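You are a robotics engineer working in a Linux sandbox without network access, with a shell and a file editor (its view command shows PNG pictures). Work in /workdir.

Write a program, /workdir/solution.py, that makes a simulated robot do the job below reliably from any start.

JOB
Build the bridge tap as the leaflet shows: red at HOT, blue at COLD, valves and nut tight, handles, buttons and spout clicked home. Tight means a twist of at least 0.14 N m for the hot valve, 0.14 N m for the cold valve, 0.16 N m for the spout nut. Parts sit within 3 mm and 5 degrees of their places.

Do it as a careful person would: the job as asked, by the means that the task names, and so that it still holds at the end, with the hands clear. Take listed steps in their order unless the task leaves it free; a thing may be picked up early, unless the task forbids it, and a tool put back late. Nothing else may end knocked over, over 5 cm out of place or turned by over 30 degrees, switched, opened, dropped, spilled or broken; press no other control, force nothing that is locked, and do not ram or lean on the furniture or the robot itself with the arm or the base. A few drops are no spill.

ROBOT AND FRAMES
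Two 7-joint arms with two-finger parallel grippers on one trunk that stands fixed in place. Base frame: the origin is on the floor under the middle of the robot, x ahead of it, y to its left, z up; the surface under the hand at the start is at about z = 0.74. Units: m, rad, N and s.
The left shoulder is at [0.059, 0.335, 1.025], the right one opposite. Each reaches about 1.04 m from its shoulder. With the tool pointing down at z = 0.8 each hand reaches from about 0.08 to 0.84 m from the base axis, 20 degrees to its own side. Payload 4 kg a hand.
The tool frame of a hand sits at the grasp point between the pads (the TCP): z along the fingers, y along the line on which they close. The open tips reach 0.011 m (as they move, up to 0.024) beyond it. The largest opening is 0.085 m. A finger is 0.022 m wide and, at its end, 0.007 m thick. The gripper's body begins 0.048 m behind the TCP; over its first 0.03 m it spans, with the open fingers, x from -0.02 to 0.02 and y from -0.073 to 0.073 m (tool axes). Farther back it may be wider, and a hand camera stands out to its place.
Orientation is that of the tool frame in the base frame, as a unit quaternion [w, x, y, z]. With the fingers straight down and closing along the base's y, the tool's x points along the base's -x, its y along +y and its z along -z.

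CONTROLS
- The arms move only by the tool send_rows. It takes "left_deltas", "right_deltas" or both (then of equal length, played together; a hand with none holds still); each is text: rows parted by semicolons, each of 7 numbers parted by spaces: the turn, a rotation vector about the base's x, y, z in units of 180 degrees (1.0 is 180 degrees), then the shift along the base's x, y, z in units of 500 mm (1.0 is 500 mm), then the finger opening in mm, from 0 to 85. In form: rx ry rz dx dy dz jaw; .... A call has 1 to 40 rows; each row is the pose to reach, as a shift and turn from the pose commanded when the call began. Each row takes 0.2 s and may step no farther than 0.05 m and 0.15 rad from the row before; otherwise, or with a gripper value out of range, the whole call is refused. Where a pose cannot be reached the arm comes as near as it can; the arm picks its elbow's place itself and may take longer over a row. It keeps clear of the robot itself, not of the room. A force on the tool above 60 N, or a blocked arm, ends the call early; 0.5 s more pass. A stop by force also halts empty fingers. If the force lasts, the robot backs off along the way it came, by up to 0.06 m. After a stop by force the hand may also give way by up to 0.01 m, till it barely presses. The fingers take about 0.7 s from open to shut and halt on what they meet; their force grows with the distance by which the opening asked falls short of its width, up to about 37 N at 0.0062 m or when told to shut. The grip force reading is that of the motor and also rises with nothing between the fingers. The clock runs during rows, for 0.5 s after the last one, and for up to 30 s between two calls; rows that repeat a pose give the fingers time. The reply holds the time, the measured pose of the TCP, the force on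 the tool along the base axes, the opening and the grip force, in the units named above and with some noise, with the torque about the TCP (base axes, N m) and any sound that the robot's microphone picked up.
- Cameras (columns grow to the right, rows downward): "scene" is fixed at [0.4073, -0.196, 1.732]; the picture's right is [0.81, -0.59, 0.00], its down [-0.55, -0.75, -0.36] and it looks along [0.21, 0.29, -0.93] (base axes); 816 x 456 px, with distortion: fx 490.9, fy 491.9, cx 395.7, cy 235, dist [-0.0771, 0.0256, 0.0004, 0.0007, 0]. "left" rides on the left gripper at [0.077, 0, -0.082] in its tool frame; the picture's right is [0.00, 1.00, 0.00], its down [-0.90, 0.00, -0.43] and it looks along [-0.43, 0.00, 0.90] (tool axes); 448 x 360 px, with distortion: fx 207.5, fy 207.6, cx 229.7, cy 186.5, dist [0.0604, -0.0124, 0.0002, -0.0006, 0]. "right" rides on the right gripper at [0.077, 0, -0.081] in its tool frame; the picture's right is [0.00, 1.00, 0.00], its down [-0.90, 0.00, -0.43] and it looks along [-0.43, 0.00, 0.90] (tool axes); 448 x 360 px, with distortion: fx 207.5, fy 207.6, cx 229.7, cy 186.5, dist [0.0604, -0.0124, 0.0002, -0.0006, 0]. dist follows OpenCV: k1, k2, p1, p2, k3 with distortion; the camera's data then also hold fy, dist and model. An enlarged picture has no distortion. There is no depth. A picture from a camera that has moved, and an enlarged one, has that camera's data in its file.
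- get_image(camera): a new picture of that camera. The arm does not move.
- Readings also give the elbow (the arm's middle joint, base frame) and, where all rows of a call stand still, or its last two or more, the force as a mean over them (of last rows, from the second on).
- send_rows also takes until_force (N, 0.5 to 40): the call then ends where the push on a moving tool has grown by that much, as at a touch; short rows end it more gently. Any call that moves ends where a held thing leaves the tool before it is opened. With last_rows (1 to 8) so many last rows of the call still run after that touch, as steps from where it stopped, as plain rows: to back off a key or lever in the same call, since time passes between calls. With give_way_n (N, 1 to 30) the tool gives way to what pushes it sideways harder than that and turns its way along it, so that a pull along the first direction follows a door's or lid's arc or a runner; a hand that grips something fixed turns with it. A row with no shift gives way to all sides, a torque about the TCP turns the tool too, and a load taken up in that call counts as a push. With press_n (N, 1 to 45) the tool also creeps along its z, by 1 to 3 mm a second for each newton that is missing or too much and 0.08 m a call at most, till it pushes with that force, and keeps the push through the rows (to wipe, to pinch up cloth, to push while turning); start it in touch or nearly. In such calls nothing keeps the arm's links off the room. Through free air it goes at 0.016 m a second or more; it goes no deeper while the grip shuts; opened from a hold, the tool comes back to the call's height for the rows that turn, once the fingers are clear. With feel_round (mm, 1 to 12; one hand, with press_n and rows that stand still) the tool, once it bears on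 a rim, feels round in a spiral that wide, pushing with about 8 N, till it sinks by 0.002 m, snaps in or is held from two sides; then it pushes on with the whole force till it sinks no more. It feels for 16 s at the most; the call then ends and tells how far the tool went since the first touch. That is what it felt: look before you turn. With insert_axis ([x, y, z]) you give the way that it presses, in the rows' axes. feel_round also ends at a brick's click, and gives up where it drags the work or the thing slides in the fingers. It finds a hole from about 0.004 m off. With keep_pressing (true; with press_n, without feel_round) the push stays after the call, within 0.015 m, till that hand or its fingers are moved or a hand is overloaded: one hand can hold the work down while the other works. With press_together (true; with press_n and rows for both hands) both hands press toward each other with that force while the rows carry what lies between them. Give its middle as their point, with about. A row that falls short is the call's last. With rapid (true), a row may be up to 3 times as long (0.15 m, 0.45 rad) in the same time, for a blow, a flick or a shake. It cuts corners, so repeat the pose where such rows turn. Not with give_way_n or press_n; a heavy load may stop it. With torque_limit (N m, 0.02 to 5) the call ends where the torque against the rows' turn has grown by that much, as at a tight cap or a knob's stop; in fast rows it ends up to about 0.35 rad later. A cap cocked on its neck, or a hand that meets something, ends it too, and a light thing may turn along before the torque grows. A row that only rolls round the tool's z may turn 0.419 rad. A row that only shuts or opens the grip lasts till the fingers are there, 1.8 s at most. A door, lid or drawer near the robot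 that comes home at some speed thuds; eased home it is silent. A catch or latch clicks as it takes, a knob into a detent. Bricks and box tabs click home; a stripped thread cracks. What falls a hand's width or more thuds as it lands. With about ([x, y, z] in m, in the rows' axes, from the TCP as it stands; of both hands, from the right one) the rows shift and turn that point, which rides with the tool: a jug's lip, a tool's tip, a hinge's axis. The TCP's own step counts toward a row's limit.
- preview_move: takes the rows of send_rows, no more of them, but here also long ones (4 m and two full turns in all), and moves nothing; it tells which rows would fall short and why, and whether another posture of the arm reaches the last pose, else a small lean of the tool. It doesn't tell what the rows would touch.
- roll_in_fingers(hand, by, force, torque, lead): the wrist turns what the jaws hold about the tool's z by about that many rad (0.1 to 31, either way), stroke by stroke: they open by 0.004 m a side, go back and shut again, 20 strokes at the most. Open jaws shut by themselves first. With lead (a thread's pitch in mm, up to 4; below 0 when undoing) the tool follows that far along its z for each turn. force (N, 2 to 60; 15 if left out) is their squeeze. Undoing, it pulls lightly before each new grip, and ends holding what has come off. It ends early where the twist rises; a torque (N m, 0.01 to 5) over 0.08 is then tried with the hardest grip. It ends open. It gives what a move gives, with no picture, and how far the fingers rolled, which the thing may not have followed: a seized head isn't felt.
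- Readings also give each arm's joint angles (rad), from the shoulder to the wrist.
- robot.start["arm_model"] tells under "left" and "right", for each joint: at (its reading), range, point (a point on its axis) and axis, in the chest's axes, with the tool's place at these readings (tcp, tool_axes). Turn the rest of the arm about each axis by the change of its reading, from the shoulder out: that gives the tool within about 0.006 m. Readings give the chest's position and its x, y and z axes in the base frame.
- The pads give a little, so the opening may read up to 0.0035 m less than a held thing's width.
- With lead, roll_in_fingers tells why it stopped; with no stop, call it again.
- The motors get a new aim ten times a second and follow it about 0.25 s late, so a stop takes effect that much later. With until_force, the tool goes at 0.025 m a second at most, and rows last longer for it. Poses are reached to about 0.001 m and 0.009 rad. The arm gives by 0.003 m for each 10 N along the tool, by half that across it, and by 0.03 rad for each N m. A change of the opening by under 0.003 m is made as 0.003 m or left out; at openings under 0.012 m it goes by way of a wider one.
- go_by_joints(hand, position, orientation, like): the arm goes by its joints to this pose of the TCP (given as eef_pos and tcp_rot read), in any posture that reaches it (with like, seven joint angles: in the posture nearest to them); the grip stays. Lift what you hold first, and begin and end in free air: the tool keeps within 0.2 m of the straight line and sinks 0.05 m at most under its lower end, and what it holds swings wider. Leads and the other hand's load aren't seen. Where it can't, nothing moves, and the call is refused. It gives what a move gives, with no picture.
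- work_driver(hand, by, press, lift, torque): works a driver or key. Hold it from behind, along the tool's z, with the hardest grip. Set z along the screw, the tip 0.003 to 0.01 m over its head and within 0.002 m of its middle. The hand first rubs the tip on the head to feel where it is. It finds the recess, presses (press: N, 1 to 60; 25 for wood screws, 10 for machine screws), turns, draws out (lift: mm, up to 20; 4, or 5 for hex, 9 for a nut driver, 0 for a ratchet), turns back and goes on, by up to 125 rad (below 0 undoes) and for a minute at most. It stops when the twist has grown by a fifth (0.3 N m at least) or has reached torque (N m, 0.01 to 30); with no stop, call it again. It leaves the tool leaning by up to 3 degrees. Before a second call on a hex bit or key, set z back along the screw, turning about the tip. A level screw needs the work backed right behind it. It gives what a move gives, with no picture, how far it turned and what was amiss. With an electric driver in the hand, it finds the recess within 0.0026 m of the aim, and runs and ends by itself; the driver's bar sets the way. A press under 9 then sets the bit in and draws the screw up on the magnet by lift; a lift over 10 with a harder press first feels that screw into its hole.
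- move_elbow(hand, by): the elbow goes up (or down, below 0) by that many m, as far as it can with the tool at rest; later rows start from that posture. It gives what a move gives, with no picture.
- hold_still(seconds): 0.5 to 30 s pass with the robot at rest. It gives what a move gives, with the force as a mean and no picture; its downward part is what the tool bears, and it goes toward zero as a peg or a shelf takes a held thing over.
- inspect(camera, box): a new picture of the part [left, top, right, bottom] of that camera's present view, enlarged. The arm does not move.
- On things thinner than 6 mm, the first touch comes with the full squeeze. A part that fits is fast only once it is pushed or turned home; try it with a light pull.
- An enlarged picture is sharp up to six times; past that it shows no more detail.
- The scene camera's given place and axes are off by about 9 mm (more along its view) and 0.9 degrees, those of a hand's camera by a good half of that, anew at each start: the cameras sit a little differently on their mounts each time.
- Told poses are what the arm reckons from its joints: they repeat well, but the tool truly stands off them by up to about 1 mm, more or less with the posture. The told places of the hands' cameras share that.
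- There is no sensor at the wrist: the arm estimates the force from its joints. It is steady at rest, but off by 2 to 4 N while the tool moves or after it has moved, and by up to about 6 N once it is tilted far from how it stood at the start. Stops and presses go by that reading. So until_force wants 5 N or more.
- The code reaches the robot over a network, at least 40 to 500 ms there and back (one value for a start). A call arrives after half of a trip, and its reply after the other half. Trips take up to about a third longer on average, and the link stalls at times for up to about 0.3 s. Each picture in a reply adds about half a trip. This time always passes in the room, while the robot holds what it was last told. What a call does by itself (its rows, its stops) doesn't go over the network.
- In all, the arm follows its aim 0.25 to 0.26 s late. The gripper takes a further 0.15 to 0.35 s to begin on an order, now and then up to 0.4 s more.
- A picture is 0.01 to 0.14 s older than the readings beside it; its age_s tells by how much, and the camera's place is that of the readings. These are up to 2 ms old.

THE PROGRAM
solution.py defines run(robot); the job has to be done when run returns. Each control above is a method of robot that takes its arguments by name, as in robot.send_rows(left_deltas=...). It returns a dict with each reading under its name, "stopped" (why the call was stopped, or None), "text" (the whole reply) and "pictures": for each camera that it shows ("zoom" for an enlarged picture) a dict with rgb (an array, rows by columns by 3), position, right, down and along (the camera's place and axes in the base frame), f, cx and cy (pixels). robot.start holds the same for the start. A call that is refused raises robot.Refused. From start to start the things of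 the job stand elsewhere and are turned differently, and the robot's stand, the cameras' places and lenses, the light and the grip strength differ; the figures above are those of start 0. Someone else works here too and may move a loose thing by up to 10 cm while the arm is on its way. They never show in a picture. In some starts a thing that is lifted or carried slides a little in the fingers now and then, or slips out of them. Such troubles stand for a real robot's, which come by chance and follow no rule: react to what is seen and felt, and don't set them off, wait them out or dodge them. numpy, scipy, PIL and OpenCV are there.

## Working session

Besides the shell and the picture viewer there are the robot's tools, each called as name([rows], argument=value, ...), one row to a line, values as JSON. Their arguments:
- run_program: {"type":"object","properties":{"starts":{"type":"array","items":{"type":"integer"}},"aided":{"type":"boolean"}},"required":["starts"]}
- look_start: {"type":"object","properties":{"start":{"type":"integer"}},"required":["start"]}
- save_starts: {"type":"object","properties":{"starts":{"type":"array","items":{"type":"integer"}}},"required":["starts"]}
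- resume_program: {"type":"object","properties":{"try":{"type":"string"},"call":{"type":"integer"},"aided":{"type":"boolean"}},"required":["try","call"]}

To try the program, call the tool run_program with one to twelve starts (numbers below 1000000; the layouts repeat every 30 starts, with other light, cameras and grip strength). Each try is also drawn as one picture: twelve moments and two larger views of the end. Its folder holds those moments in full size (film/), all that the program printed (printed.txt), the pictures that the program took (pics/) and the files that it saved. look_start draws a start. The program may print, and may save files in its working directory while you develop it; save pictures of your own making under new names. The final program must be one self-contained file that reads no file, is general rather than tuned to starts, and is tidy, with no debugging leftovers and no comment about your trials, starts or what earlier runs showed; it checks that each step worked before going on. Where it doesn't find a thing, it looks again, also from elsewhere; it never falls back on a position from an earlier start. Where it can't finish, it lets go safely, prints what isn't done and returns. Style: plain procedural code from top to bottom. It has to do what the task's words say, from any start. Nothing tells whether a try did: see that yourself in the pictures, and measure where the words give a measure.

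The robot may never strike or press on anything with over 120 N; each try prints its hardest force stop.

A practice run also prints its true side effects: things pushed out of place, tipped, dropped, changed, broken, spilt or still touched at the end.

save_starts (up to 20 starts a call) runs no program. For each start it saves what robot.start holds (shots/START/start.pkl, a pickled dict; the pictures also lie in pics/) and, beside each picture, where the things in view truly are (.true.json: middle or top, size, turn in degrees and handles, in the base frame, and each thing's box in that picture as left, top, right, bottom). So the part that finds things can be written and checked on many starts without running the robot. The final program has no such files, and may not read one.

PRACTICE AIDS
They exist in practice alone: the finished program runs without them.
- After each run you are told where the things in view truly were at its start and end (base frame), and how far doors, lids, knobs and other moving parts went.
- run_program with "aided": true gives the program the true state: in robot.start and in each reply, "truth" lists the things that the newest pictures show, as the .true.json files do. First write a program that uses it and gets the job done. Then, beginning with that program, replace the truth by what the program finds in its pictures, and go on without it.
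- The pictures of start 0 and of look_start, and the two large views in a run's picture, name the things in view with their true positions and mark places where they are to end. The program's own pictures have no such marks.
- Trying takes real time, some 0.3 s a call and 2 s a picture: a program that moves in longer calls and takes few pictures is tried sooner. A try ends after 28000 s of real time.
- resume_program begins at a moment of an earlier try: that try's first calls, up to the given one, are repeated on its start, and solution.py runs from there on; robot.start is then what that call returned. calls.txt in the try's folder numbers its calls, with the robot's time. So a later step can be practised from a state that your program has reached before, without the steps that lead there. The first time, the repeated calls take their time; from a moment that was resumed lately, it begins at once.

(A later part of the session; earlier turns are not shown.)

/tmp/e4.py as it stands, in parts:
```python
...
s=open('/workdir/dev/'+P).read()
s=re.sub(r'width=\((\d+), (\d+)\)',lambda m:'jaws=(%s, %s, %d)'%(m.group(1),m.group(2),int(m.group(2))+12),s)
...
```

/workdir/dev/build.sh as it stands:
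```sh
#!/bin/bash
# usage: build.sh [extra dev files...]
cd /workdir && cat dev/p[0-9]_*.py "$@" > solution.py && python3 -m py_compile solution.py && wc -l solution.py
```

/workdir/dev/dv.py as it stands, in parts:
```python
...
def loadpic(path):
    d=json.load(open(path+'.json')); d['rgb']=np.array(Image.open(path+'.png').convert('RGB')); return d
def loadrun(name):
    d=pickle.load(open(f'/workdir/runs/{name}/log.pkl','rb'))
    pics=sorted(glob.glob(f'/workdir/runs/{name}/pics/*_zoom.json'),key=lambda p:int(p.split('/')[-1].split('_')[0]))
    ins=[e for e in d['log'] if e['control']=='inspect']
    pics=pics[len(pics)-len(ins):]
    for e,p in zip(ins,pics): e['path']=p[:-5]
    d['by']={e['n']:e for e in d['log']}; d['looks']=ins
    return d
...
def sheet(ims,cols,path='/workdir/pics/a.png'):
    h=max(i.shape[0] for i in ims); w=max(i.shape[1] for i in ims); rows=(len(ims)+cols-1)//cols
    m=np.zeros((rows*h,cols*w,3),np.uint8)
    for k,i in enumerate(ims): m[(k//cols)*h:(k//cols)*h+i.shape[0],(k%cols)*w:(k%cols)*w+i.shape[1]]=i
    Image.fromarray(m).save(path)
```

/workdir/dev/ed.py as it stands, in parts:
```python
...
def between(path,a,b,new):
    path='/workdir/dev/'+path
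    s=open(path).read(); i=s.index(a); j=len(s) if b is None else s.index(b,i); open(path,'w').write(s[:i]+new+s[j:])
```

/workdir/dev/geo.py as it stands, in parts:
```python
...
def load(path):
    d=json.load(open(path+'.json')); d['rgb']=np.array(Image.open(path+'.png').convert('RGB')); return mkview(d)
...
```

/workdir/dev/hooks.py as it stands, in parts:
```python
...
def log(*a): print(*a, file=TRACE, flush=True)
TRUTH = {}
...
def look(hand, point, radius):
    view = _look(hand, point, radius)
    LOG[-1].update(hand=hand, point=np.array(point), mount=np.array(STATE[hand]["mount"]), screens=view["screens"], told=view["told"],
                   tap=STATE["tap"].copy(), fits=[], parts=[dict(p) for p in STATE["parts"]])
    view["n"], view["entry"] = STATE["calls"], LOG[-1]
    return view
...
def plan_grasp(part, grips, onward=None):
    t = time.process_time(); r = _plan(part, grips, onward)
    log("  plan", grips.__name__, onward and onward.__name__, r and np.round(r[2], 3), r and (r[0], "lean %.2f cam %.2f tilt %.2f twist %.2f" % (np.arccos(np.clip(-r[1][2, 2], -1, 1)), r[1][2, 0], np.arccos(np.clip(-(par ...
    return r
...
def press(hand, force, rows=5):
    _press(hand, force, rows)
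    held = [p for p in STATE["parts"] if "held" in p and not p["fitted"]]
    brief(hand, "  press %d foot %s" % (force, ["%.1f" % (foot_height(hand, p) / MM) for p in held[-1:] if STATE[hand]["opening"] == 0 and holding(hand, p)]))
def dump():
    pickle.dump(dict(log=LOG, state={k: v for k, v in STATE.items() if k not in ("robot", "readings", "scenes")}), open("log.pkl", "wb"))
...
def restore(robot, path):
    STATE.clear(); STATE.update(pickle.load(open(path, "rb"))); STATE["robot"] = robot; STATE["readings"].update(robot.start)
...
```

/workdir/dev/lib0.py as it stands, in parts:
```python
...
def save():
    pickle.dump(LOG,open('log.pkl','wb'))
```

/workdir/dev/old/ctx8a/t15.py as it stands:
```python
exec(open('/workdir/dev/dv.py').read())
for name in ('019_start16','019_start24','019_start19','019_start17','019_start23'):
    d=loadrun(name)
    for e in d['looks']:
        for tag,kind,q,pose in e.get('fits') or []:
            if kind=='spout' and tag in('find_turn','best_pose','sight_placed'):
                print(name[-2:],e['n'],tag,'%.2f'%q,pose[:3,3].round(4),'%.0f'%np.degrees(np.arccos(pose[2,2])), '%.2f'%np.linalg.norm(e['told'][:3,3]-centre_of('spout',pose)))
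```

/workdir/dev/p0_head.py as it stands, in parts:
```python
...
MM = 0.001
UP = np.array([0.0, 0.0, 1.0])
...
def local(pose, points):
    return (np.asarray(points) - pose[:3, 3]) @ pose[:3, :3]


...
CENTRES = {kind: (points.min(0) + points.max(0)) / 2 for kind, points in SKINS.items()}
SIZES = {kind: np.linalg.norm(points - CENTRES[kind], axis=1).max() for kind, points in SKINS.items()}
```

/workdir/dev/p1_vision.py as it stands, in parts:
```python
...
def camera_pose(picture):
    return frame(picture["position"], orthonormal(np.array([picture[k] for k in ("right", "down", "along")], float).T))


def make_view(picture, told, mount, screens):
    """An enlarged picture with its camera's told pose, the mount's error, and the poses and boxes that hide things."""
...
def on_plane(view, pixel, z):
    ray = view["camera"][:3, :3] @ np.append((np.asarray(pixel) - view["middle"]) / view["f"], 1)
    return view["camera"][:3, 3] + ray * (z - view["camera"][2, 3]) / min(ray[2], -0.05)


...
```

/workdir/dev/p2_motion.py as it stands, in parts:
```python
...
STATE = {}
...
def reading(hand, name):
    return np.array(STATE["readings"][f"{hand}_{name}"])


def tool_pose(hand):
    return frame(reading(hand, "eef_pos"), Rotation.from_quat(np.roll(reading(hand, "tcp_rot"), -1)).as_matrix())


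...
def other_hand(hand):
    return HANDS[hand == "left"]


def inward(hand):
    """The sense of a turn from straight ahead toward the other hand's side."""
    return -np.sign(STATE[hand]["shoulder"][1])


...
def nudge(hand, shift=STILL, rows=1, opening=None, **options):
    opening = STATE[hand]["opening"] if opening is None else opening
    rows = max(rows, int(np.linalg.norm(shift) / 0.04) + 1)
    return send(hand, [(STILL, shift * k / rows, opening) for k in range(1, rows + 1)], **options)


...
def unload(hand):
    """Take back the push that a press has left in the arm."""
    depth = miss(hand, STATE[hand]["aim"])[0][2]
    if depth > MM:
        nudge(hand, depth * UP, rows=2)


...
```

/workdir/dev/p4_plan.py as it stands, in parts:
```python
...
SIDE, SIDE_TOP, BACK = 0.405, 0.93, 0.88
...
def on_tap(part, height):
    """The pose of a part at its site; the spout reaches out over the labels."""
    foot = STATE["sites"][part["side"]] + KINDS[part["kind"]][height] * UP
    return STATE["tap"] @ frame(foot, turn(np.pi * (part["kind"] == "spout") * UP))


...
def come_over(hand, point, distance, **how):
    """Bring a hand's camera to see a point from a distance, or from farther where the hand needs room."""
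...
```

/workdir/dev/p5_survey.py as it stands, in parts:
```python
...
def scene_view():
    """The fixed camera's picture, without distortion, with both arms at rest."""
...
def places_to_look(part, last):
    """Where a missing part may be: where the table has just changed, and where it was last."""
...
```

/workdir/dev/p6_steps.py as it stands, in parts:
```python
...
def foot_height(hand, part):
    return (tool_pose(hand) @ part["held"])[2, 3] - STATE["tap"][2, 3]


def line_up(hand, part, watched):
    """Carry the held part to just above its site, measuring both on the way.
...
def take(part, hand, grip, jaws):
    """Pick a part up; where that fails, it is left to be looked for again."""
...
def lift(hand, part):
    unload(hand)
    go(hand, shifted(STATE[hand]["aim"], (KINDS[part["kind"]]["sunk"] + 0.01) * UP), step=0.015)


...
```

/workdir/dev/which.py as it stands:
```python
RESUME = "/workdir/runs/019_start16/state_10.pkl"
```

```bash
cd /workdir; cat dev/resume.py; cat > dev/x6.py <<'E'


def tell(hand, tag):
    look(hand, tool_pose(hand)[:3, 3] - 0.03 * UP, 0.03)
    print(tag, reading(hand, "eef_pos"), reading(hand, "force"), reading(hand, "grip_width"),
          [(t["centre"], t["foot_top_z"], t["tilt"]) for t in TRUTH["cold button"]], STATE["clicked"], flush=True)
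def side(hand, part, tag):
    o = other_hand(hand); p = on_tap(part, "rest")[:3, 3] + 0.004 * UP
    v = look(o, p, 0.012)
    import PIL.Image
    PIL.Image.fromarray(np.clip(v["rgb"], 0, 255).astype(np.uint8)).save("side_%s.png" % tag)
    print(tag, reading(hand, "eef_pos"), reading(hand, "force"), reading(hand, "grip_width"), "foot %.1f" % (foot_height(hand, part) / MM),
          [(t["centre"], t["foot_top_z"], t["tilt"]) for t in TRUTH["cold button"]], STATE["clicked"], flush=True)
def run(robot):
    restore(robot, RESUME); STATE["clicked"] = False
    part = STATE["parts"][8]
    try:
        scene_view()
        plan = plan_grasp(part, proper_grips, delivery_cost)
        take(part, *plan); hand, grip, _ = plan
        lift(hand, part); line_up(hand, part, False)
        o = other_hand(hand); p = on_tap(part, "rest")[:3, 3] + 0.004 * UP
        come_over(o, p, 0.17, aside=0.9 * inward(o), lean=1.3)
        side(hand, part, "0")
        press(hand, 8, 7); side(hand, part, "1")
        unload(hand); side(hand, part, "2")
        press(hand, 8); side(hand, part, "3")
        for k, f in enumerate((15, 25, 35)):
            if not STATE["clicked"]:
                press(hand, f); side(hand, part, str(4 + k))
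        unload(hand); side(hand, part, "7")
        nudge(hand, opening=0.036); side(hand, part, "8")
    finally:
        dump()
E
echo 'RESUME = "/workdir/runs/024_start114/state_8.pkl"' > dev/which.py; dev/build.sh dev/hooks.py dev/x6.py dev/which.py
```

```text
def run(robot):
    restore(robot, RESUME)
    for key, value in RESUME_DEFAULTS.items(): STATE.setdefault(key, value)
    try:
        for part in STATE["parts"]:
            if not part["fitted"]:
                part["fitted"] = fit_part(part)
                if not part["fitted"]: break
        for hand in HANDS: park(hand)
    finally:
        dump(); print("END", now(), "".join("+" if p["fitted"] else "-" for p in STATE["parts"]))
RESUME_DEFAULTS = {"scene size": (816, 456)}
1921 solution.py
```

resume_program(try="024_start114", call=331, aided=true)

```text
start 114: the program ran to its end; ended at 846 s after 33 calls; force stops 0; side effects: none; picture: runs/025_start114/film.png
truly, at the start (base frame, m): valve shroud middle [0.595, 0.27, 0.763], turned -90.0 degrees; valve shroud middle [0.675, 0.27, 0.763], turned -90.0 degrees; bearing ring middle [0.755, 0.27, 0.755], turned -90.0 degrees; hot valve middle [0.66, 0.18, 0.783], turned -90.0 degrees; hot handle middle [0.595, -0.28, 0.764], turned -90.0 degrees; hot button middle [0.765, 0.18, 0.775], turned -90.0 degrees; cold valve middle [0.595, 0.18, 0.783], turned -90.0 degrees; cold handle middle [0.695, -0.28, 0.764], turned -70.0 degrees; cold button middle [0.715, 0.18, 0.775], turned -90.0 degrees; spout nut middle [0.57, -0.185, 0.759], turned -90.0 degrees; swivel spout middle [0.82, -0.074, 0.828], turned 180.0 degrees; tap body middle [0.665, 0.0, 0.792], turned -90.0 degrees
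truly, at the end (base frame, m): valve shroud middle [0.666, -0.076, 0.825], turned -120.0 degrees; valve shroud middle [0.666, 0.074, 0.825], turned -120.0 degrees; bearing ring middle [0.666, 0.0, 0.821], turned -120.0 degrees; hot valve middle [0.666, 0.074, 0.823], turned -89.0 degrees; hot handle middle [0.666, 0.074, 0.852], turned -90.0 degrees; hot button middle [0.765, 0.18, 0.775], turned -90.0 degrees; cold valve middle [0.666, -0.076, 0.823], turned -103.0 degrees; cold handle middle [0.666, -0.076, 0.852], turned -90.0 degrees; cold button middle [0.666, -0.076, 0.867], turned -134.0 degrees; spout nut middle [0.666, -0.001, 0.833], turned -74.0 degrees; swivel spout middle [0.821, -0.074, 0.828], turned 179.0 degrees; tap body middle [0.666, -0.001, 0.792], turned -90.0 degrees; tap board middle [0.685, 0.0, 0.761], turned -90.0 degrees; tap leaflet middle [0.982, 0.001, 0.873], turned -88.0 degrees
0 [ 0.6641 -0.0742  0.9023] [-0.2  0.1  1.6] 0.0216 foot 117.4 [([0.666, -0.075, 0.877], [0.869, 0.885], 0)] False
1 [ 0.6639 -0.0746  0.896 ] [-1.8  0.6  6.9] 0.0216 foot 111.1 [([0.666, -0.076, 0.871], [0.863, 0.879], 0)] False
2 [ 0.6641 -0.0743  0.8974] [-0.1 -1.1  1.5] 0.0216 foot 112.5 [([0.666, -0.076, 0.872], [0.864, 0.88], 0)] False
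3 [ 0.6639 -0.0748  0.8961] [-2.3  0.3  7.3] 0.0216 foot 111.2 [([0.666, -0.076, 0.871], [0.863, 0.879], 0)] False
4 [ 0.6638 -0.0747  0.896 ] [-5.1  2.3 14.8] 0.0216 foot 111.1 [([0.666, -0.076, 0.871], [0.863, 0.879], 1)] False
5 [ 0.6637 -0.0746  0.8958] [-9.   5.1 24.7] 0.0216 foot 110.9 [([0.666, -0.076, 0.871], [0.862, 0.879], 1)] False
6 [ 0.6637 -0.0745  0.8957] [-12.9   8.   34.6] 0.0216 foot 110.8 [([0.666, -0.076, 0.87], [0.862, 0.879], 1)] False
7 [ 0.6641 -0.0746  0.8915] [-2.4 -1.5  4.7] 0.0216 foot 106.6 [([0.666, -0.076, 0.867], [0.859, 0.875], 0)] True
8 [ 0.6639 -0.0743  0.8903] [-0.5 -1.3  0.4] 0.0364 foot 105.4 [([0.666, -0.076, 0.867], [0.859, 0.875], 0)] True
```

```bash
cd /workdir; python3 -c "
from PIL import Image
ims=[Image.open('runs/025_start114/side_%d.png'%k) for k in (0,1,2,6,7,8)]
w,h=ims[0].size; m=Image.new('RGB',(3*w,2*h))
for k,i in enumerate(ims): m.paste(i,((k%3)*w,(k//3)*h))
m.save('pics/a.png')"; cat runs/025_start114/trace.txt | cut -c1-200
```

```text
  plan proper_grips delivery_cost [0.018 0.024 0.036] ('left', 'lean 0.18 cam 0.18 tilt 0.18 twist 0.49') cpu 0.3
  close_look   #337 804s button q 0.95 [715.5 179.  767. ] tilt 0>0 yaw -0.0 | [0.715, 0.18, 0.775] 0.767 y-90.0 t0
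  sight_held1  #342 814s button q 0.91 [625.6 -53.7 889. ] tilt 0>-0 yaw -44.5 | [0.627, -0.053, 0.898] 0.89 y-134.0 t0
  sight_site   #343 814s site   q 0.52 [664.8 -75.8 751. ] tilt 0>0 yaw 0.3 | [0.665, 0.0, 0.792] 0.751 y-90.0 t0
  sight_held1  #345 817s button q 0.90 [665.2 -75.8 873.3] tilt 0>0 yaw -44.5 | [0.666, -0.076, 0.882] 0.874 y-134.0 t1
  press 8 foot ['111.1'] #349 826s left [0.6639, -0.0746, 0.896] F [-1.8, 0.6, 6.9] w 0.0216
  press 8 foot ['111.2'] #353 832s left [0.6639, -0.0748, 0.8961] F [-2.3, 0.3, 7.3] w 0.0216
  press 15 foot ['111.1'] #355 835s left [0.6638, -0.0747, 0.896] F [-5.1, 2.3, 14.8] w 0.0216
  press 25 foot ['110.9'] #357 838s left [0.6637, -0.0746, 0.8958] F [-9.0, 5.1, 24.7] w 0.0216
  press 35 foot ['110.8'] #359 840s left [0.6637, -0.0745, 0.8957] F [-12.9, 8.0, 34.6] w 0.0216
   ! #361 842s ['run', 'unload'] {'heard': 'snap'}
```

View /workdir/pics/a.png

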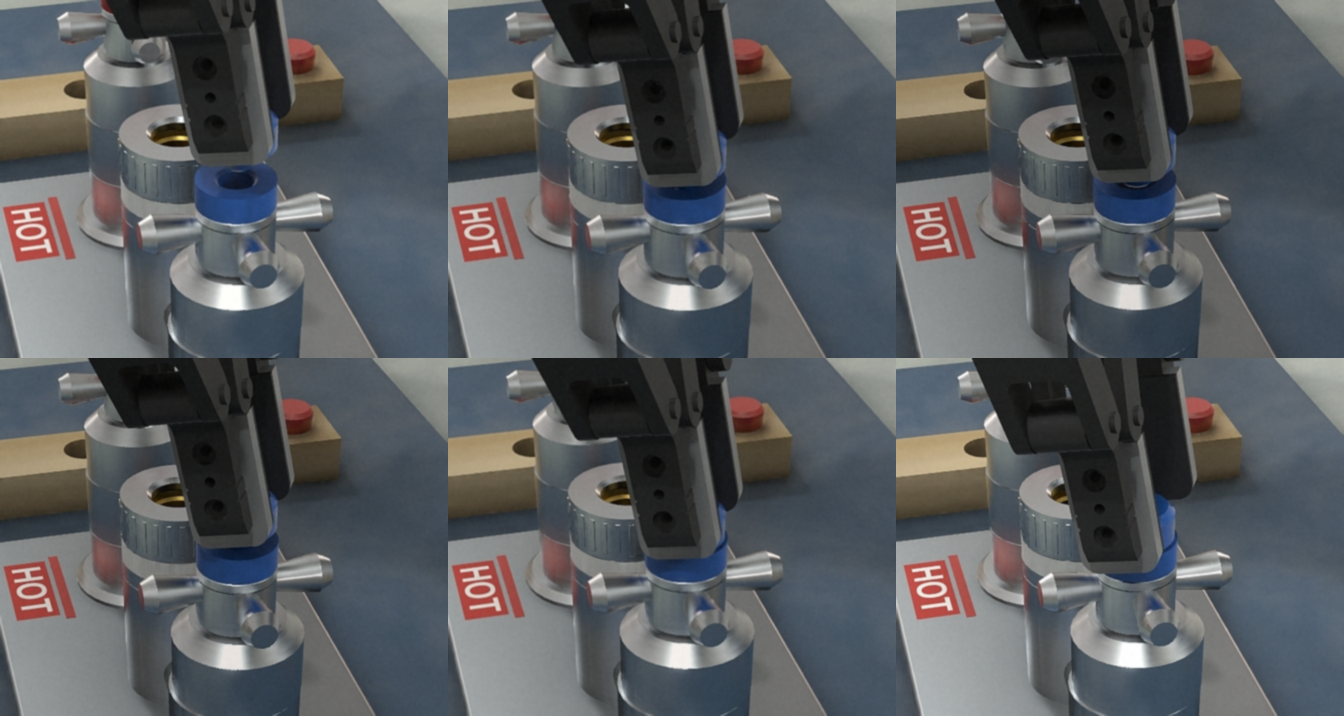

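```bash
cd /workdir; cat dev/t15.py; grep -nE "best_pose|close_look" runs/024_start117/trace.txt | awk -F'#' '$2+0>455 && $2+0<530' | cut -c1-200
```

```text
"""show locate rounds: run:call,call  (call = the best_pose call number)"""
exec(open('/workdir/dev/dv.py').read())
ims=[]
for a in sys.argv[1:]:
    s,ns=a.split(':'); d=loadrun(s)
    for n in map(int,ns.split(',')):
        es=[x for x in d['looks'] if x['n']<=n][-2:]
        for e in es:
            v=viewof(e); f=e['fits'][-1:]
            im=draw(v,[(SHAPES[k],p) for t,k,q,p in f if k in SHAPES],1,text='%s #%d %s'%(s[-3:],e['n'],f and '%.2f'%f[0][2]))
            ims.append(cv2.resize(im,None,fx=0.75,fy=0.75,interpolation=cv2.INTER_AREA))
sheet(ims,4)
156:  best_pose    #459 1078s button q 0.51 [613.1 -69.3 819.1] tilt 86>0 yaw 1.0 | [0.772, -0.154, 0.759] 0.751 y-82.0 t180
157:  best_pose    #463 1097s button q 0.39 [601.5 -80.3 790.5] tilt 91>-0 yaw -180.0 | [0.772, -0.154, 0.759] 0.751 y-82.0 t180
160:  close_look   #465 1107s button q 0.34 [622.5 -76.1 819.1] tilt 86>-1 yaw 0.0 | [0.772, -0.154, 0.759] 0.751 y-82.0 t180
164:  best_pose    #473 1120s button q 0.46 [610.8 -79.6 763.3] tilt 93>-0 yaw 179.7 | [0.772, -0.154, 0.759] 0.751 y-82.0 t180
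165:  best_pose    #477 1142s button q 0.34 [601.3 -66.8 781.2] tilt 91>-1 yaw 179.6 | [0.772, -0.154, 0.759] 0.751 y-82.0 t180
167:  best_pose    #481 1155s button q 0.51 [610.5 -83.2 753.3] tilt 89>-0 yaw -0.5 | [0.772, -0.154, 0.759] 0.751 y-82.0 t180
168:  best_pose    #485 1174s button q 0.41 [611.7 -80.6 752.8] tilt 85>-1 yaw -0.4 | [0.772, -0.154, 0.759] 0.751 y-82.0 t180
170:  best_pose    #489 1187s button q 0.26 [654.8 -70.4 759.9] tilt 166>-179 yaw 25.6 | [0.772, -0.154, 0.759] 0.751 y-82.0 t180
172:  best_pose    #493 1207s button q 0.43 [615.8 -92.2 755.8] tilt 90>89 yaw 89.2 | [0.772, -0.154, 0.759] 0.751 y-82.0 t180
173:  best_pose    #497 1226s button q 0.33 [616.4 -90.4 753.4] tilt 88>90 yaw 91.6 | [0.772, -0.154, 0.759] 0.751 y-82.0 t180
175:  best_pose    #501 1239s button q 0.54 [659.3 -49.9 790.9] tilt 103>-178 yaw 6.0 | [0.772, -0.154, 0.759] 0.751 y-82.0 t180
176:  best_pose    #505 1261s button q 0.38 [652.9 -41.8 781.2] tilt 90>-0 yaw 179.5 | [0.772, -0.154, 0.759] 0.751 y-82.0 t180
183:  best_pose    #513 1292s button q 0.45 [668.3 -38.3 768.9] tilt 76>174 yaw -179.5 | [0.772, -0.154, 0.759] 0.751 y-82.0 t180
184:  best_pose    #517 1314s button q 0.37 [652.9 -29.2 756.1] tilt 89>-0 yaw 0.3 | [0.772, -0.154, 0.759] 0.751 y-82.0 t180
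186:  best_pose    #521 1328s button q 0.51 [658.3 -49.5 786.5] tilt 107>-178 yaw 0.2 | [0.772, -0.154, 0.759] 0.751 y-82.0 t180
187:  best_pose    #525 1350s button q 0.37 [672.2 -41.7 751.6] tilt 75>177 yaw -179.8 | [0.772, -0.154, 0.759] 0.751 y-82.0 t180
189:  best_pose    #529 1364s button q 0.40 [651.4 -30.8 751.7] tilt 88>3 yaw 2.4 | [0.772, -0.154, 0.759] 0.751 y-82.0 t180
```

```bash
cd /workdir; cat > /tmp/a.py <<'E'
exec(open('/workdir/dev/dv.py').read())
d=loadrun('024_start117')
sc=[e for e in d['looks'] if e['arguments']['camera']=='scene']
print([e['n'] for e in sc])
a=[e for e in sc if e['n']<399][-1]; b=[e for e in sc if e['n']==399][0]
A=loadpic(a['path'])['rgb']; B=loadpic(b['path'])['rgb']
print(A.shape)
D=np.clip(np.abs(A.astype(int)-B.astype(int))*4,0,255).astype(np.uint8)
sheet([A,B,D],2)
E
python3 /tmp/a.py; grep "CHANGES #399" runs/024_start117/trace.txt | head -1
```

```text
[5, 64, 67, 113, 162, 184, 195, 237, 259, 301, 333, 363, 399, 469, 509, 549, 613]
(453, 816, 3)
  CHANGES #399 802s [[0.719, 0.181], [0.655, 0.18], [0.679, 0.16], [0.843, -0.002], [0.867, -0.027], [0.603, 0.188], [0.686, 0.118], [0.883, -0.048], [0.709, 0.095], [0.588, 0.179], [0.87, -0.061], [0.685, 0.08], [0.729, 0.037], [0.657, 0.094], [0.867, -0.083], [0.88, -0.097], [0.729, 0.011], [0.663, 0.055], [0.676, 0.038], [0.852, -0.11], [0.6, 0.096], [0.686, 0.01], [0.728, -0.038], [0.843, -0.134], [0.822, -0.12], [0.6, 0.062], [0.655, 0.007], [0.673, -0.017], [0.727, -0.076], [0.68, -0.044], [0.705, -0.069], [0.663, -0.041], [0.728, -0.113], [0.599, -0.01], [0.768, -0.158], [0.685, -0.091], [0.599, -0.029], [0.655, -0.087], [0.6, -0.062], [0.611, -0.085], [0.647, -0.121], [0.594, -0.094], [0.599, -0.11], [0.536, -0.34]]
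```

View /workdir/pics/a.png

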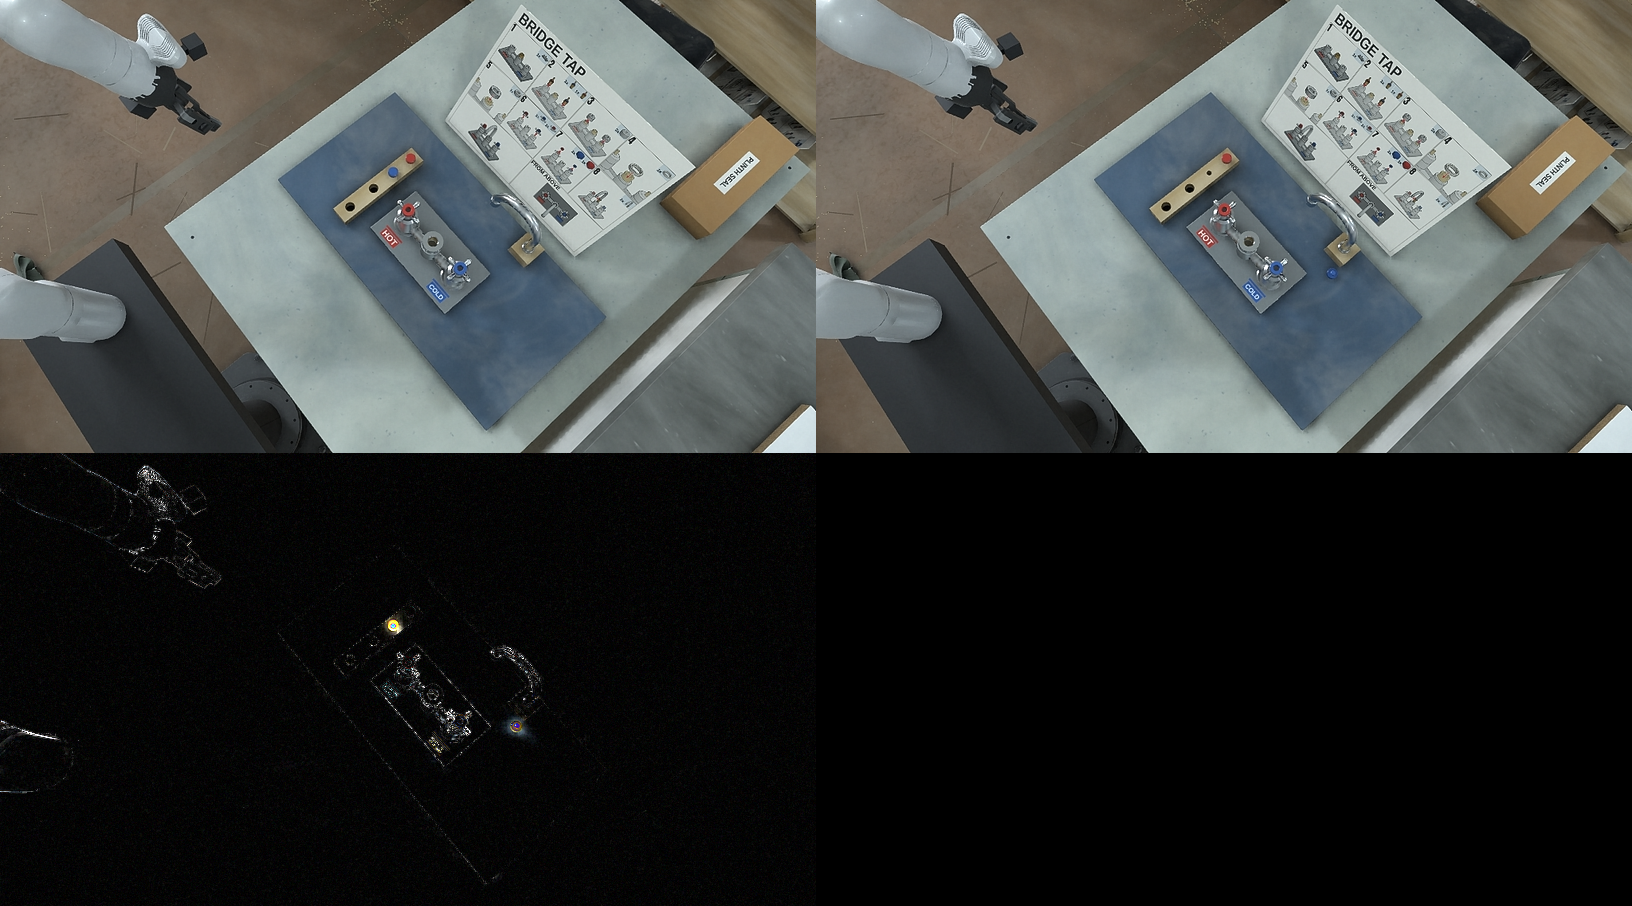

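```bash
cd /workdir; cat > dev/t17.py <<'E'
"""dataset of scene searches: (run, call, kind, true xy, last, before path, first path, now path, state)"""
exec(open('/workdir/dev/dv.py').read())
import re,os
NAMES = {"shroud": "valve shroud", "ring": "bearing ring", "nut": "spout nut", "spout": "swivel spout"}
out=[]
for r in sorted(glob.glob('/workdir/runs/02[2-9]_start*')+glob.glob('/workdir/runs/0[3-9]?_start*')):
    name=r.split('/')[-1]
    f=r+'/trace.txt' if os.path.exists(r+'/trace.txt') else r+'/printed.txt'
    if not os.path.exists(r+'/log.pkl'): continue
    L=open(f).read().splitlines()
    if not any('LOST' in l for l in L) or not any(l.startswith('PART 0') for l in L): continue
    d=loadrun(name); sc=[e for e in d['looks'] if e['arguments']['camera']=='scene']
    part=None; seen=set()
    for l in L:
        if l.startswith('PART'): part=l.split()[1:4]
        m=re.match(r'\s*LOST #(\d+) \S+ (\w+) \[(.*?)\]',l)
        if m:
            n=int(m.group(1)); e=next((e for e in sc if e['n']>n),None)
            if e is None or 'places_to_look' not in e['tag']: continue
            before=[x for x in sc if x['n']<e['n'] and 'places_to_look' not in x['tag']][-1]
            kind=m.group(2); nm=NAMES.get(kind) or {'red':'hot ','blue':'cold '}[part[2]]+kind
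            ts=[t for t in e['truth'] if t['name']==nm]
            if kind=='shroud':
                ts=[t for t in ts if not (abs(t['centre'][2]-.825)<.002 and abs(t['centre'][0]-.665)<.006 and t['tilt']<3)]
                if part[0]=='2': ts=[t for t in ts if np.hypot(t['centre'][0]-.675,t['centre'][1]-.27)>.003] or ts
            if not ts: print('no truth',name,n,kind); continue
            t=ts[0]; key=(part[0],tuple(np.round(t['centre'],2)))
            if key in seen: continue
            seen.add(key)
            out.append(dict(run=name,n=e['n'],k=int(part[0]),kind=kind,true=np.array(t['centre']),tilt=t['tilt'],last=np.array(m.group(3).split(),float),now=e['path'],before=before['path'],first=sc[0]['path'],
                            state={k:d['state'][k] for k in ('scene error','tap','homes','sites')}))
pickle.dump(out,open('/workdir/dev/scenes.pkl','wb')); print(len(out))
E
python3 dev/t17.py
```

```text
102
```

```bash
cd /workdir; cat > dev/t18.py <<'E'
"""rank of the true place among places_to_look, on dev/scenes.pkl"""
exec(open('/workdir/dev/dv.py').read())
C=pickle.load(open('/workdir/dev/scenes.pkl','rb'))
def sv(p):
    pic=loadpic(p); return make_view(pic, STATE["scene error"] @ camera_pose(pic), np.zeros(6), [])
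if len(sys.argv)>1: exec(open(sys.argv[1]).read())
ranks=[]
for c in C:
    STATE.update(c['state']); STATE['scenes']=[sv(c['first']),sv(c['before'])]
    scene_view=lambda: sv(c['now'])
    P=places_to_look({'kind':c['kind']},c['last'])
    tol=0.025+0.4*SIZES[c['kind']]
    r=next((i for i,p in enumerate(P) if np.abs((p-c['true'])[:2]).max()<tol),99)
    ranks.append(r)
    if r>1: print(c['run'],c['n'],c['kind'],c['true'],c['tilt'],'rank',r,'of',len(P),'last',c['last'])
print(np.bincount(np.minimum(ranks,10)))
E
python3 dev/t18.py
```

```text
022_start35 162 shroud [0.595 0.27  0.763] 0 rank 99 of 6 last [0.674 0.27  0.763]
022_start35 245 nut [ 0.573 -0.185  0.759] 0 rank 3 of 12 last [ 0.582 -0.15   0.759]
023_start100 244 shroud [0.595 0.27  0.763] 0 rank 99 of 9 last [0.66  0.173 0.784]
023_start101 213 valve [0.595 0.18  0.783] 0 rank 99 of 3 last [0.603 0.113 0.794]
023_start102 81 valve [0.658 0.173 0.795] 18 rank 3 of 4 last [0.638 0.126 0.794]
023_start102 262 shroud [0.672 0.269 0.763] 0 rank 3 of 9 last [0.658 0.213 0.764]
023_start102 485 nut [ 0.572 -0.182  0.759] 0 rank 5 of 15 last [ 0.58  -0.158  0.76 ]
023_start102 1040 spout [ 0.825 -0.114  0.763] 95 rank 99 of 7 last [ 0.762 -0.044  0.827]
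023_start102 1077 spout [ 0.825 -0.115  0.763] 95 rank 2 of 7 last [ 0.826 -0.114  0.755]
023_start103 292 shroud [0.595 0.27  0.763] 0 rank 99 of 11 last [0.66  0.173 0.785]
023_start104 559 button [0.68  0.147 0.763] 145 rank 9 of 15 last [0.648 0.11  0.771]
023_start105 364 shroud [0.595 0.27  0.763] 0 rank 99 of 12 last [0.636 0.012 0.828]
024_start114 359 button [ 0.676 -0.214  0.762] 90 rank 2 of 16 last [ 0.665 -0.076  0.869]
024_start117 195 shroud [0.674 0.27  0.763] 0 rank 2 of 7 last [0.659 0.219 0.763]
024_start117 399 button [ 0.772 -0.154  0.759] 180 rank 99 of 16 last [ 0.665 -0.073  0.867]
[81  6  3  3  0  1  0  0  0  1  7]
```

```bash
cd /workdir; python3 - <<'E'
import sys; sys.path.insert(0,'dev')
from ed import *
between('t17.py',"            if kind=='shroud':","            if not ts:","""            if kind=='shroud':
                old=[np.array(t['centre']) for t in before['truth'] if t['name']==nm]
                ts.sort(key=lambda t:-min(np.linalg.norm(t['centre']-o) for o in old))
""")
E
sed -n 22,30p dev/t17.py; cat dev/ed.py; python3 dev/t17.py
cat > /tmp/alt.py <<'E'
def changes(before, view, size):
    """The strength and place of each spot where the fixed camera's view has changed by more than a slight shift."""
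    height = STATE["tap"][2, 3] + 0.012
    blur = 0.4 * size * view["f"] / (view["camera"][2, 3] - height)
    near, change = np.ones((3, 3)), 0
    for a, b in itertools.permutations((before["image"], view["image"])):
        change += np.linalg.norm(a - np.clip(a, (cv2.erode(b, near) + b) / 2, (cv2.dilate(b, near) + b) / 2), axis=-1)
    change = cv2.GaussianBlur(np.clip(change - 3 * np.median(change), 0, CL), (0, 0), blur)
    peaks = np.argwhere((change == cv2.dilate(change, np.ones((7, 7)))) & (change > TH))
    found = [(change[row, column], on_plane(view, (column, row), height)) for row, column in peaks]
    return [(strength, point) for strength, point in found if 0.28 < point[0] < BACK + 0.02 and abs(point[1]) < SIDE]
CL,TH,W=3,0.1,0.15
def places_to_look(part, last):
    view, ranked, places = scene_view(), [(0.5, last)], []
    for age, before in ((0, STATE["scenes"][-1]), (0.6, STATE["scenes"][0])):
        for strength, point in changes(before, view, SIZES[part["kind"]]):
            emptied = any(np.linalg.norm((point - home)[:2]) < 0.014 for home in STATE["homes"])
            built_on = age > 0 and np.all(np.abs(local(STATE["tap"], point)[:2]) < (0.05, 0.12))
            ranked.append((age + np.linalg.norm((point - last)[:2]) + (emptied or built_on) + W * max(0, -np.log(strength)), point, strength))
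    for _, point, *s in sorted(ranked, key=first)[:16]:
        if all(np.linalg.norm((point - other)[:2]) > 0.015 for other in places):
            places.append(point); INFO.append((point,s))
    return places
INFO=[]
E
sed -i "s/    if r>1: print(c/    if 'INFO' in globals(): S=[round(float(s[0]),2) if s else '-' for p,s in INFO]; INFO.clear(); ST.append(S[r] if r<99 else 0)\n    if r>0: print(S[:7] if 'INFO' in globals() else '',c/; s/^ranks=\[\]/ranks=[]; ST=[]/" dev/t18.py; echo "print(sorted(s for s in ST if s!='-')[:25])" >> dev/t18.py; python3 dev/t18.py /tmp/alt.py
```

```text
            ts=[t for t in e['truth'] if t['name']==nm]
            if kind=='shroud':
                old=[np.array(t['centre']) for t in before['truth'] if t['name']==nm]
                ts.sort(key=lambda t:-min(np.linalg.norm(t['centre']-o) for o in old))
            if not ts: print('no truth',name,n,kind); continue
            t=ts[0]; key=(part[0],tuple(np.round(t['centre'],2)))
            if key in seen: continue
            seen.add(key)
            out.append(dict(run=name,n=e['n'],k=int(part[0]),kind=kind,true=np.array(t['centre']),tilt=t['tilt'],last=np.array(m.group(3).split(),float),now=e['path'],before=before['path'],first=sc[0]['path'],
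def sub(path,a,b,cnt=1):
    path='/workdir/dev/'+path
    s=open(path).read(); assert a in s,(path,a); open(path,'w').write(s.replace(a,b,cnt))
def between(path,a,b,new):
    path='/workdir/dev/'+path
    s=open(path).read(); i=s.index(a); j=len(s) if b is None else s.index(b,i); open(path,'w').write(s[:i]+new+s[j:])
104
[2.78, 2.74, '-', 0.11, 1.83, 1.9, 1.54] 022_start35 162 shroud [0.672 0.3   0.763] 0 rank 1 of 8 last [0.674 0.27  0.763]
['-', 2.16, 2.08, 1.07, 1.23, 1.58, 0.87] 022_start35 245 nut [ 0.573 -0.185  0.759] 0 rank 3 of 13 last [ 0.582 -0.15   0.759]
[2.8, 2.79, 2.8, '-', 2.92, 2.91, 0.25] 022_start37 227 nut [ 0.624 -0.19   0.759] 0 rank 1 of 11 last [ 0.569 -0.184  0.758]
[0.43, '-', 0.55, 0.2, 0.16, 2.41, 2.45] 023_start100 261 shroud [0.671 0.272 0.772] 90 rank 1 of 10 last [0.672 0.27  0.749]
['-', 1.9, 1.99] 023_start101 213 valve [0.595 0.18  0.783] 0 rank 99 of 3 last [0.603 0.113 0.794]
['-', 0.25, 0.95] 023_start102 81 valve [0.658 0.173 0.795] 18 rank 2 of 3 last [0.638 0.126 0.794]
['-', 0.39, 0.41, 0.14, 0.11, 2.1, 2.19] 023_start102 262 shroud [0.672 0.269 0.763] 0 rank 2 of 10 last [0.658 0.213 0.764]
[0.67, 0.51, 0.32, 0.36, 0.36, 0.12, '-'] 023_start102 485 nut [ 0.572 -0.182  0.759] 0 rank 6 of 14 last [ 0.58  -0.158  0.76 ]
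['-', 0.43, 1.11, 0.13, 0.89, 0.57] 023_start102 1040 spout [ 0.825 -0.114  0.763] 95 rank 99 of 6 last [ 0.762 -0.044  0.827]
['-', 0.18, 0.13, 0.12, 0.1, 0.31, 0.25] 023_start103 543 shroud [0.594 0.27  0.763] 0 rank 99 of 16 last [0.605 0.212 0.763]
[0.23, '-', 0.48, 0.23, 0.17, 0.13, 0.22] 023_start103 624 nut [ 0.571 -0.184  0.759] 0 rank 1 of 16 last [ 0.579 -0.157  0.759]
[0.17, 0.12, '-', 0.11, 0.1, 0.13, 0.2] 023_start103 743 button [0.765 0.18  0.775] 0 rank 2 of 16 last [0.74  0.165 0.781]
[0.12, '-', 2.82, 2.82, 2.46, 2.4, 2.54] 023_start104 559 button [0.68  0.147 0.763] 145 rank 10 of 15 last [0.648 0.11  0.771]
[0.98, 2.59, 1.05, 1.51, 0.88, 1.77, 1.67] 024_start114 359 button [ 0.676 -0.214  0.762] 90 rank 1 of 16 last [ 0.665 -0.076  0.869]
[0.94, 0.73, 0.66, 0.64, 2.94, 0.32, 0.35] 024_start117 399 button [ 0.772 -0.154  0.759] 180 rank 4 of 16 last [ 0.665 -0.073  0.867]
[89  5  3  1  1  0  1  0  0  0  4]
[0, 0, 0, 0.15, 0.41, 0.42, 0.74, 0.95, 1.03, 1.07, 1.48, 1.53, 1.69, 1.76, 1.81, 1.83, 1.83, 1.86, 1.87, 1.88, 1.93, 2.19, 2.21, 2.22, 2.25]
```

```bash
cd /workdir; sed -i 's/W \* max(0, -np.log(strength))/W * np.log(3 \/ strength)/; s/\[(0.5, last)\]/[(0.35, last)]/' /tmp/alt.py; python3 dev/t18.py /tmp/alt.py
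```

```text
[2.78, 2.74, '-', 0.11, 1.83, 1.9, 1.54] 022_start35 162 shroud [0.672 0.3   0.763] 0 rank 1 of 8 last [0.674 0.27  0.763]
['-', 2.16, 2.08, 1.23, 1.07, 1.58, 1.56] 022_start35 245 nut [ 0.573 -0.185  0.759] 0 rank 3 of 13 last [ 0.582 -0.15   0.759]
[2.8, 2.79, 2.8, '-', 2.92, 2.91, 0.25] 022_start37 227 nut [ 0.624 -0.19   0.759] 0 rank 1 of 11 last [ 0.569 -0.184  0.758]
['-', 1.9, 1.99] 023_start101 213 valve [0.595 0.18  0.783] 0 rank 99 of 3 last [0.603 0.113 0.794]
['-', 0.25, 0.95] 023_start102 81 valve [0.658 0.173 0.795] 18 rank 2 of 3 last [0.638 0.126 0.794]
['-', 0.39, 0.41, 0.14, 2.1, 0.11, 2.19] 023_start102 262 shroud [0.672 0.269 0.763] 0 rank 2 of 10 last [0.658 0.213 0.764]
['-', 0.43, 1.11, 0.13, 0.89, 0.57] 023_start102 1040 spout [ 0.825 -0.114  0.763] 95 rank 99 of 6 last [ 0.762 -0.044  0.827]
['-', 0.18, 0.13, 0.12, 0.1, 0.31, 0.25] 023_start103 543 shroud [0.594 0.27  0.763] 0 rank 99 of 16 last [0.605 0.212 0.763]
['-', 0.12, 2.82, 2.82, 2.46, 2.67, 2.54] 023_start104 559 button [0.68  0.147 0.763] 145 rank 9 of 15 last [0.648 0.11  0.771]
['-', 0.15, 2.68, 2.31, 2.23, 2.09, 1.58] 024_start117 195 shroud [0.674 0.27  0.763] 0 rank 1 of 7 last [0.659 0.219 0.763]
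[94  3  2  1  0  0  0  0  0  1  3]
[0, 0, 0, 0.15, 0.41, 0.42, 0.74, 0.95, 1.03, 1.23, 1.48, 1.53, 1.69, 1.76, 1.81, 1.83, 1.83, 1.86, 1.87, 1.88, 1.93, 2.19, 2.21, 2.22, 2.25]
```

```bash
cd /workdir; cat > /tmp/a.py <<'E'
exec(open('/workdir/dev/dv.py').read())
import re
rows=[]
for f in sorted(glob.glob('/workdir/runs/02[34]_start*/trace.txt')):
    cur=[]
    for l in open(f):
        m=re.match(r'\s*best_pose\s+#(\d+) \S+ (\w+)\s+q (\S+) \[(.*?)\] tilt (\d+)>(\S+) yaw (\S+) \| \[(.*?)\] \S+ y\S+ t(\d+)',l)
        if m:
            kind=m.group(2); foot=np.array(m.group(4).split(),float)/1e3; t,b=np.radians([float(m.group(5)),float(m.group(6))])
            ax=np.array([np.sin(t)*np.cos(b),np.sin(t)*np.sin(b),np.cos(t)]); c=foot+ax*CENTRES[kind][2]; true=np.array(m.group(8).split(','),float)
            ok=np.linalg.norm(c-true)<(0.06 if kind=='spout' else 0.008) and abs(float(m.group(5))-float(m.group(9)))<15
            cur.append((float(m.group(3)),bool(ok)))
        if 'LOCATE' in l and cur:
            if max(cur)[0]>0.47 or any(o for q,o in cur): rows.append((max(cur)[1],kind,[q for q,o in cur],[int(o) for q,o in cur],f.split('/')[-2][-3:],l.split()[1]))
            cur=[]
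print('TRUE:',sorted((r[2],r[1][:3],r[3]) for r in rows if r[0] and max(r[2])<0.72))
print('FALSE:',sorted((r[2],r[1][:3],r[3],r[4]+r[5]) for r in rows if not r[0]))
E
python3 /tmp/a.py
```

```text
TRUE: [([0.41, 0.56], 'but', [0, 1]), ([0.43, 0.7], 'spo', [0, 1]), ([0.54, 0.5], 'but', [1, 1]), ([0.54, 0.64], 'spo', [1, 1]), ([0.56, 0.62], 'han', [1, 1]), ([0.56, 0.66], 'spo', [1, 1]), ([0.58, 0.5], 'but', [1, 1]), ([0.58, 0.65], 'shr', [1, 1]), ([0.58, 0.66], 'spo', [1, 1]), ([0.58, 0.66], 'spo', [1, 1]), ([0.6, 0.58], 'but', [1, 1]), ([0.6, 0.58], 'shr', [1, 1]), ([0.6, 0.7], 'han', [1, 1]), ([0.61, 0.53], 'but', [1, 1]), ([0.61, 0.61], 'but', [1, 1]), ([0.61, 0.61], 'shr', [1, 1]), ([0.61, 0.7], 'shr', [1, 1]), ([0.62, 0.58], 'shr', [1, 1]), ([0.62, 0.58], 'shr', [1, 1]), ([0.62, 0.59], 'val', [1, 1]), ([0.62, 0.59], 'val', [1, 1]), ([0.62, 0.6], 'shr', [1, 1]), ([0.62, 0.6], 'shr', [1, 1]), ([0.62, 0.62], 'but', [1, 1]), ([0.62, 0.69], 'val', [1, 1]), ([0.63, 0.58], 'val', [1, 1]), ([0.63, 0.6], 'but', [1, 1]), ([0.63, 0.6], 'val', [1, 1]), ([0.63, 0.62], 'han', [1, 1]), ([0.64, 0.57], 'shr', [1, 1]), ([0.64, 0.61], 'but', [1, 1]), ([0.64, 0.61], 'but', [1, 1]), ([0.65, 0.69], 'han', [1, 1]), ([0.66, 0.54], 'han', [1, 1]), ([0.66, 0.58], 'val', [1, 1]), ([0.66, 0.61], 'but', [1, 1]), ([0.66, 0.66], 'but', [1, 1]), ([0.66, 0.71], 'spo', [1, 1]), ([0.67, 0.62], 'rin', [1, 1]), ([0.67, 0.63], 'but', [1, 1]), ([0.67, 0.65], 'spo', [1, 1]), ([0.67, 0.67], 'but', [1, 1]), ([0.68, 0.55], 'han', [1, 1]), ([0.68, 0.63], 'but', [1, 1]), ([0.68, 0.68], 'spo', [1, 1]), ([0.69, 0.49], 'han', [1, 1]), ([0.69, 0.51], 'shr', [1, 1]), ([0.69, 0.54], 'but', [1, 1]), ([0.69, 0.68], 'spo', [1, 1]), ([0.7, 0.61], 'val', [1, 1]), ([0.7, 0.66], 'but', [1, 1]), ([0.7, 0.68], 'spo', [1, 1]),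 ([0.7, 0.7], 'spo', [1, 1]), ([0.71, 0.57], 'but', [1, 1]), ([0.71, 0.62], 'but', [1, 1]), ([0.71, 0.67], 'han', [1, 1])]
FALSE: [([0.4, 0.5], 'spo', [0, 0], '104#912'), ([0.4, 0.51], 'shr', [0, 0], '102#326'), ([0.44, 0.49], 'shr', [0, 0], '103#472'), ([0.47, 0.48], 'nut', [0, 0], '102#493'), ([0.48, 0.31], 'but', [0, 0], '117#681'), ([0.48, 0.34], 'but', [0, 0], '117#443'), ([0.48, 0.43], 'shr', [0, 0], '102#223'), ([0.48, 0.44], 'spo', [0, 0], '103#933'), ([0.49, 0.38], 'nut', [0, 0], '102#531'), ([0.51, 0.36], 'shr', [0, 0], '102#334'), ([0.51, 0.37], 'but', [0, 0], '117#525'), ([0.51, 0.39], 'but', [0, 0], '117#463'), ([0.51, 0.41], 'but', [0, 0], '117#485'), ([0.51, 0.42], 'shr', [0, 0], '100#387'), ([0.52, 0.33], 'but', [0, 0], '102#956'), ([0.52, 0.39], 'nut', [0, 0], '102#511'), ([0.52, 0.44], 'shr', [0, 0], '103#464'), ([0.53], 'but', [0], '117#609'), ([0.54, 0.38], 'but', [0, 0], '117#505'), ([0.55, 0.31], 'shr', [0, 0], '102#293'), ([0.56, 0.43], 'spo', [0, 0], '104#899'), ([0.82], 'rin', [0], '103#587'), ([0.85], 'rin', [0], '101#392')]
```

```bash
cd /workdir; cat > /tmp/a.py <<'E'
import glob,re,collections
D=collections.defaultdict(list)
for f in sorted(glob.glob('/workdir/runs/02[34]_start*/trace.txt')):
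    for l in open(f):
        if l.startswith('PART'): kind=l.split()[2]
        m=re.match(r"\s*press 8 foot \['(\S+)'\]",l)
        if m: D[kind].append(float(m.group(1)))
for k,v in D.items(): print(k,*sorted(v))
E
python3 /tmp/a.py
```

```text
valve 48.8 49.2 49.3 49.4 49.4 49.6 49.7 49.7 49.7 49.7 49.7 49.8 49.8 49.8 49.8 49.9 49.9 49.9 49.9 49.9 49.9 50.0 50.0 50.1 50.1 50.2 50.2 50.2 50.2 50.2 50.2 50.2 50.3 50.3 50.4 50.6 59.6 60.5 60.5
shroud 62.3 62.3 62.5 62.5 62.5 62.5 62.5 62.6 62.6 62.7 62.7 62.7 62.7 62.7 62.7 62.8 62.8 62.8 62.8 62.8 62.9 62.9 62.9 63.0 63.0 63.0 63.1 63.1 63.1 63.1 63.1 63.1 63.2 63.3
ring 65.2 66.1 66.1 66.2 66.2 66.3 66.3 66.3 66.3 66.3 66.3 66.3 66.4 66.5 66.5 66.6 66.8 66.9
nut 79.2 79.4 79.4 79.5 79.5 79.5 79.6 79.6 79.6 79.6 79.7 79.8 79.8 79.8 79.9 79.9 79.9 80.1
handle 87.5 87.9 88.0 88.1 88.2 88.2 88.3 88.3 88.4 88.4 88.4 88.5 88.5 88.6 88.6 88.6 88.6 88.7 88.7 88.7 88.7 88.7 88.7 88.8 88.8 88.8 88.9 88.9 88.9 89.0 89.0 89.0 89.2 98.9 99.6 99.7 100.5
button 106.9 107.1 107.4 107.8 108.1 108.2 108.3 109.5 110.1 110.4 110.5 110.6 110.6 110.8 110.9 110.9 111.0 111.0 111.0 111.1 111.1 111.2 111.2 111.3 111.3 111.3 111.4 111.4 111.5 111.6 111.7 114.0 114.0
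spout 61.0 61.1 61.3 61.6 61.8 61.9 62.1 62.2 62.3 62.5 62.7 62.8 63.1 63.1 64.3 80.8 81.6 86.4
```

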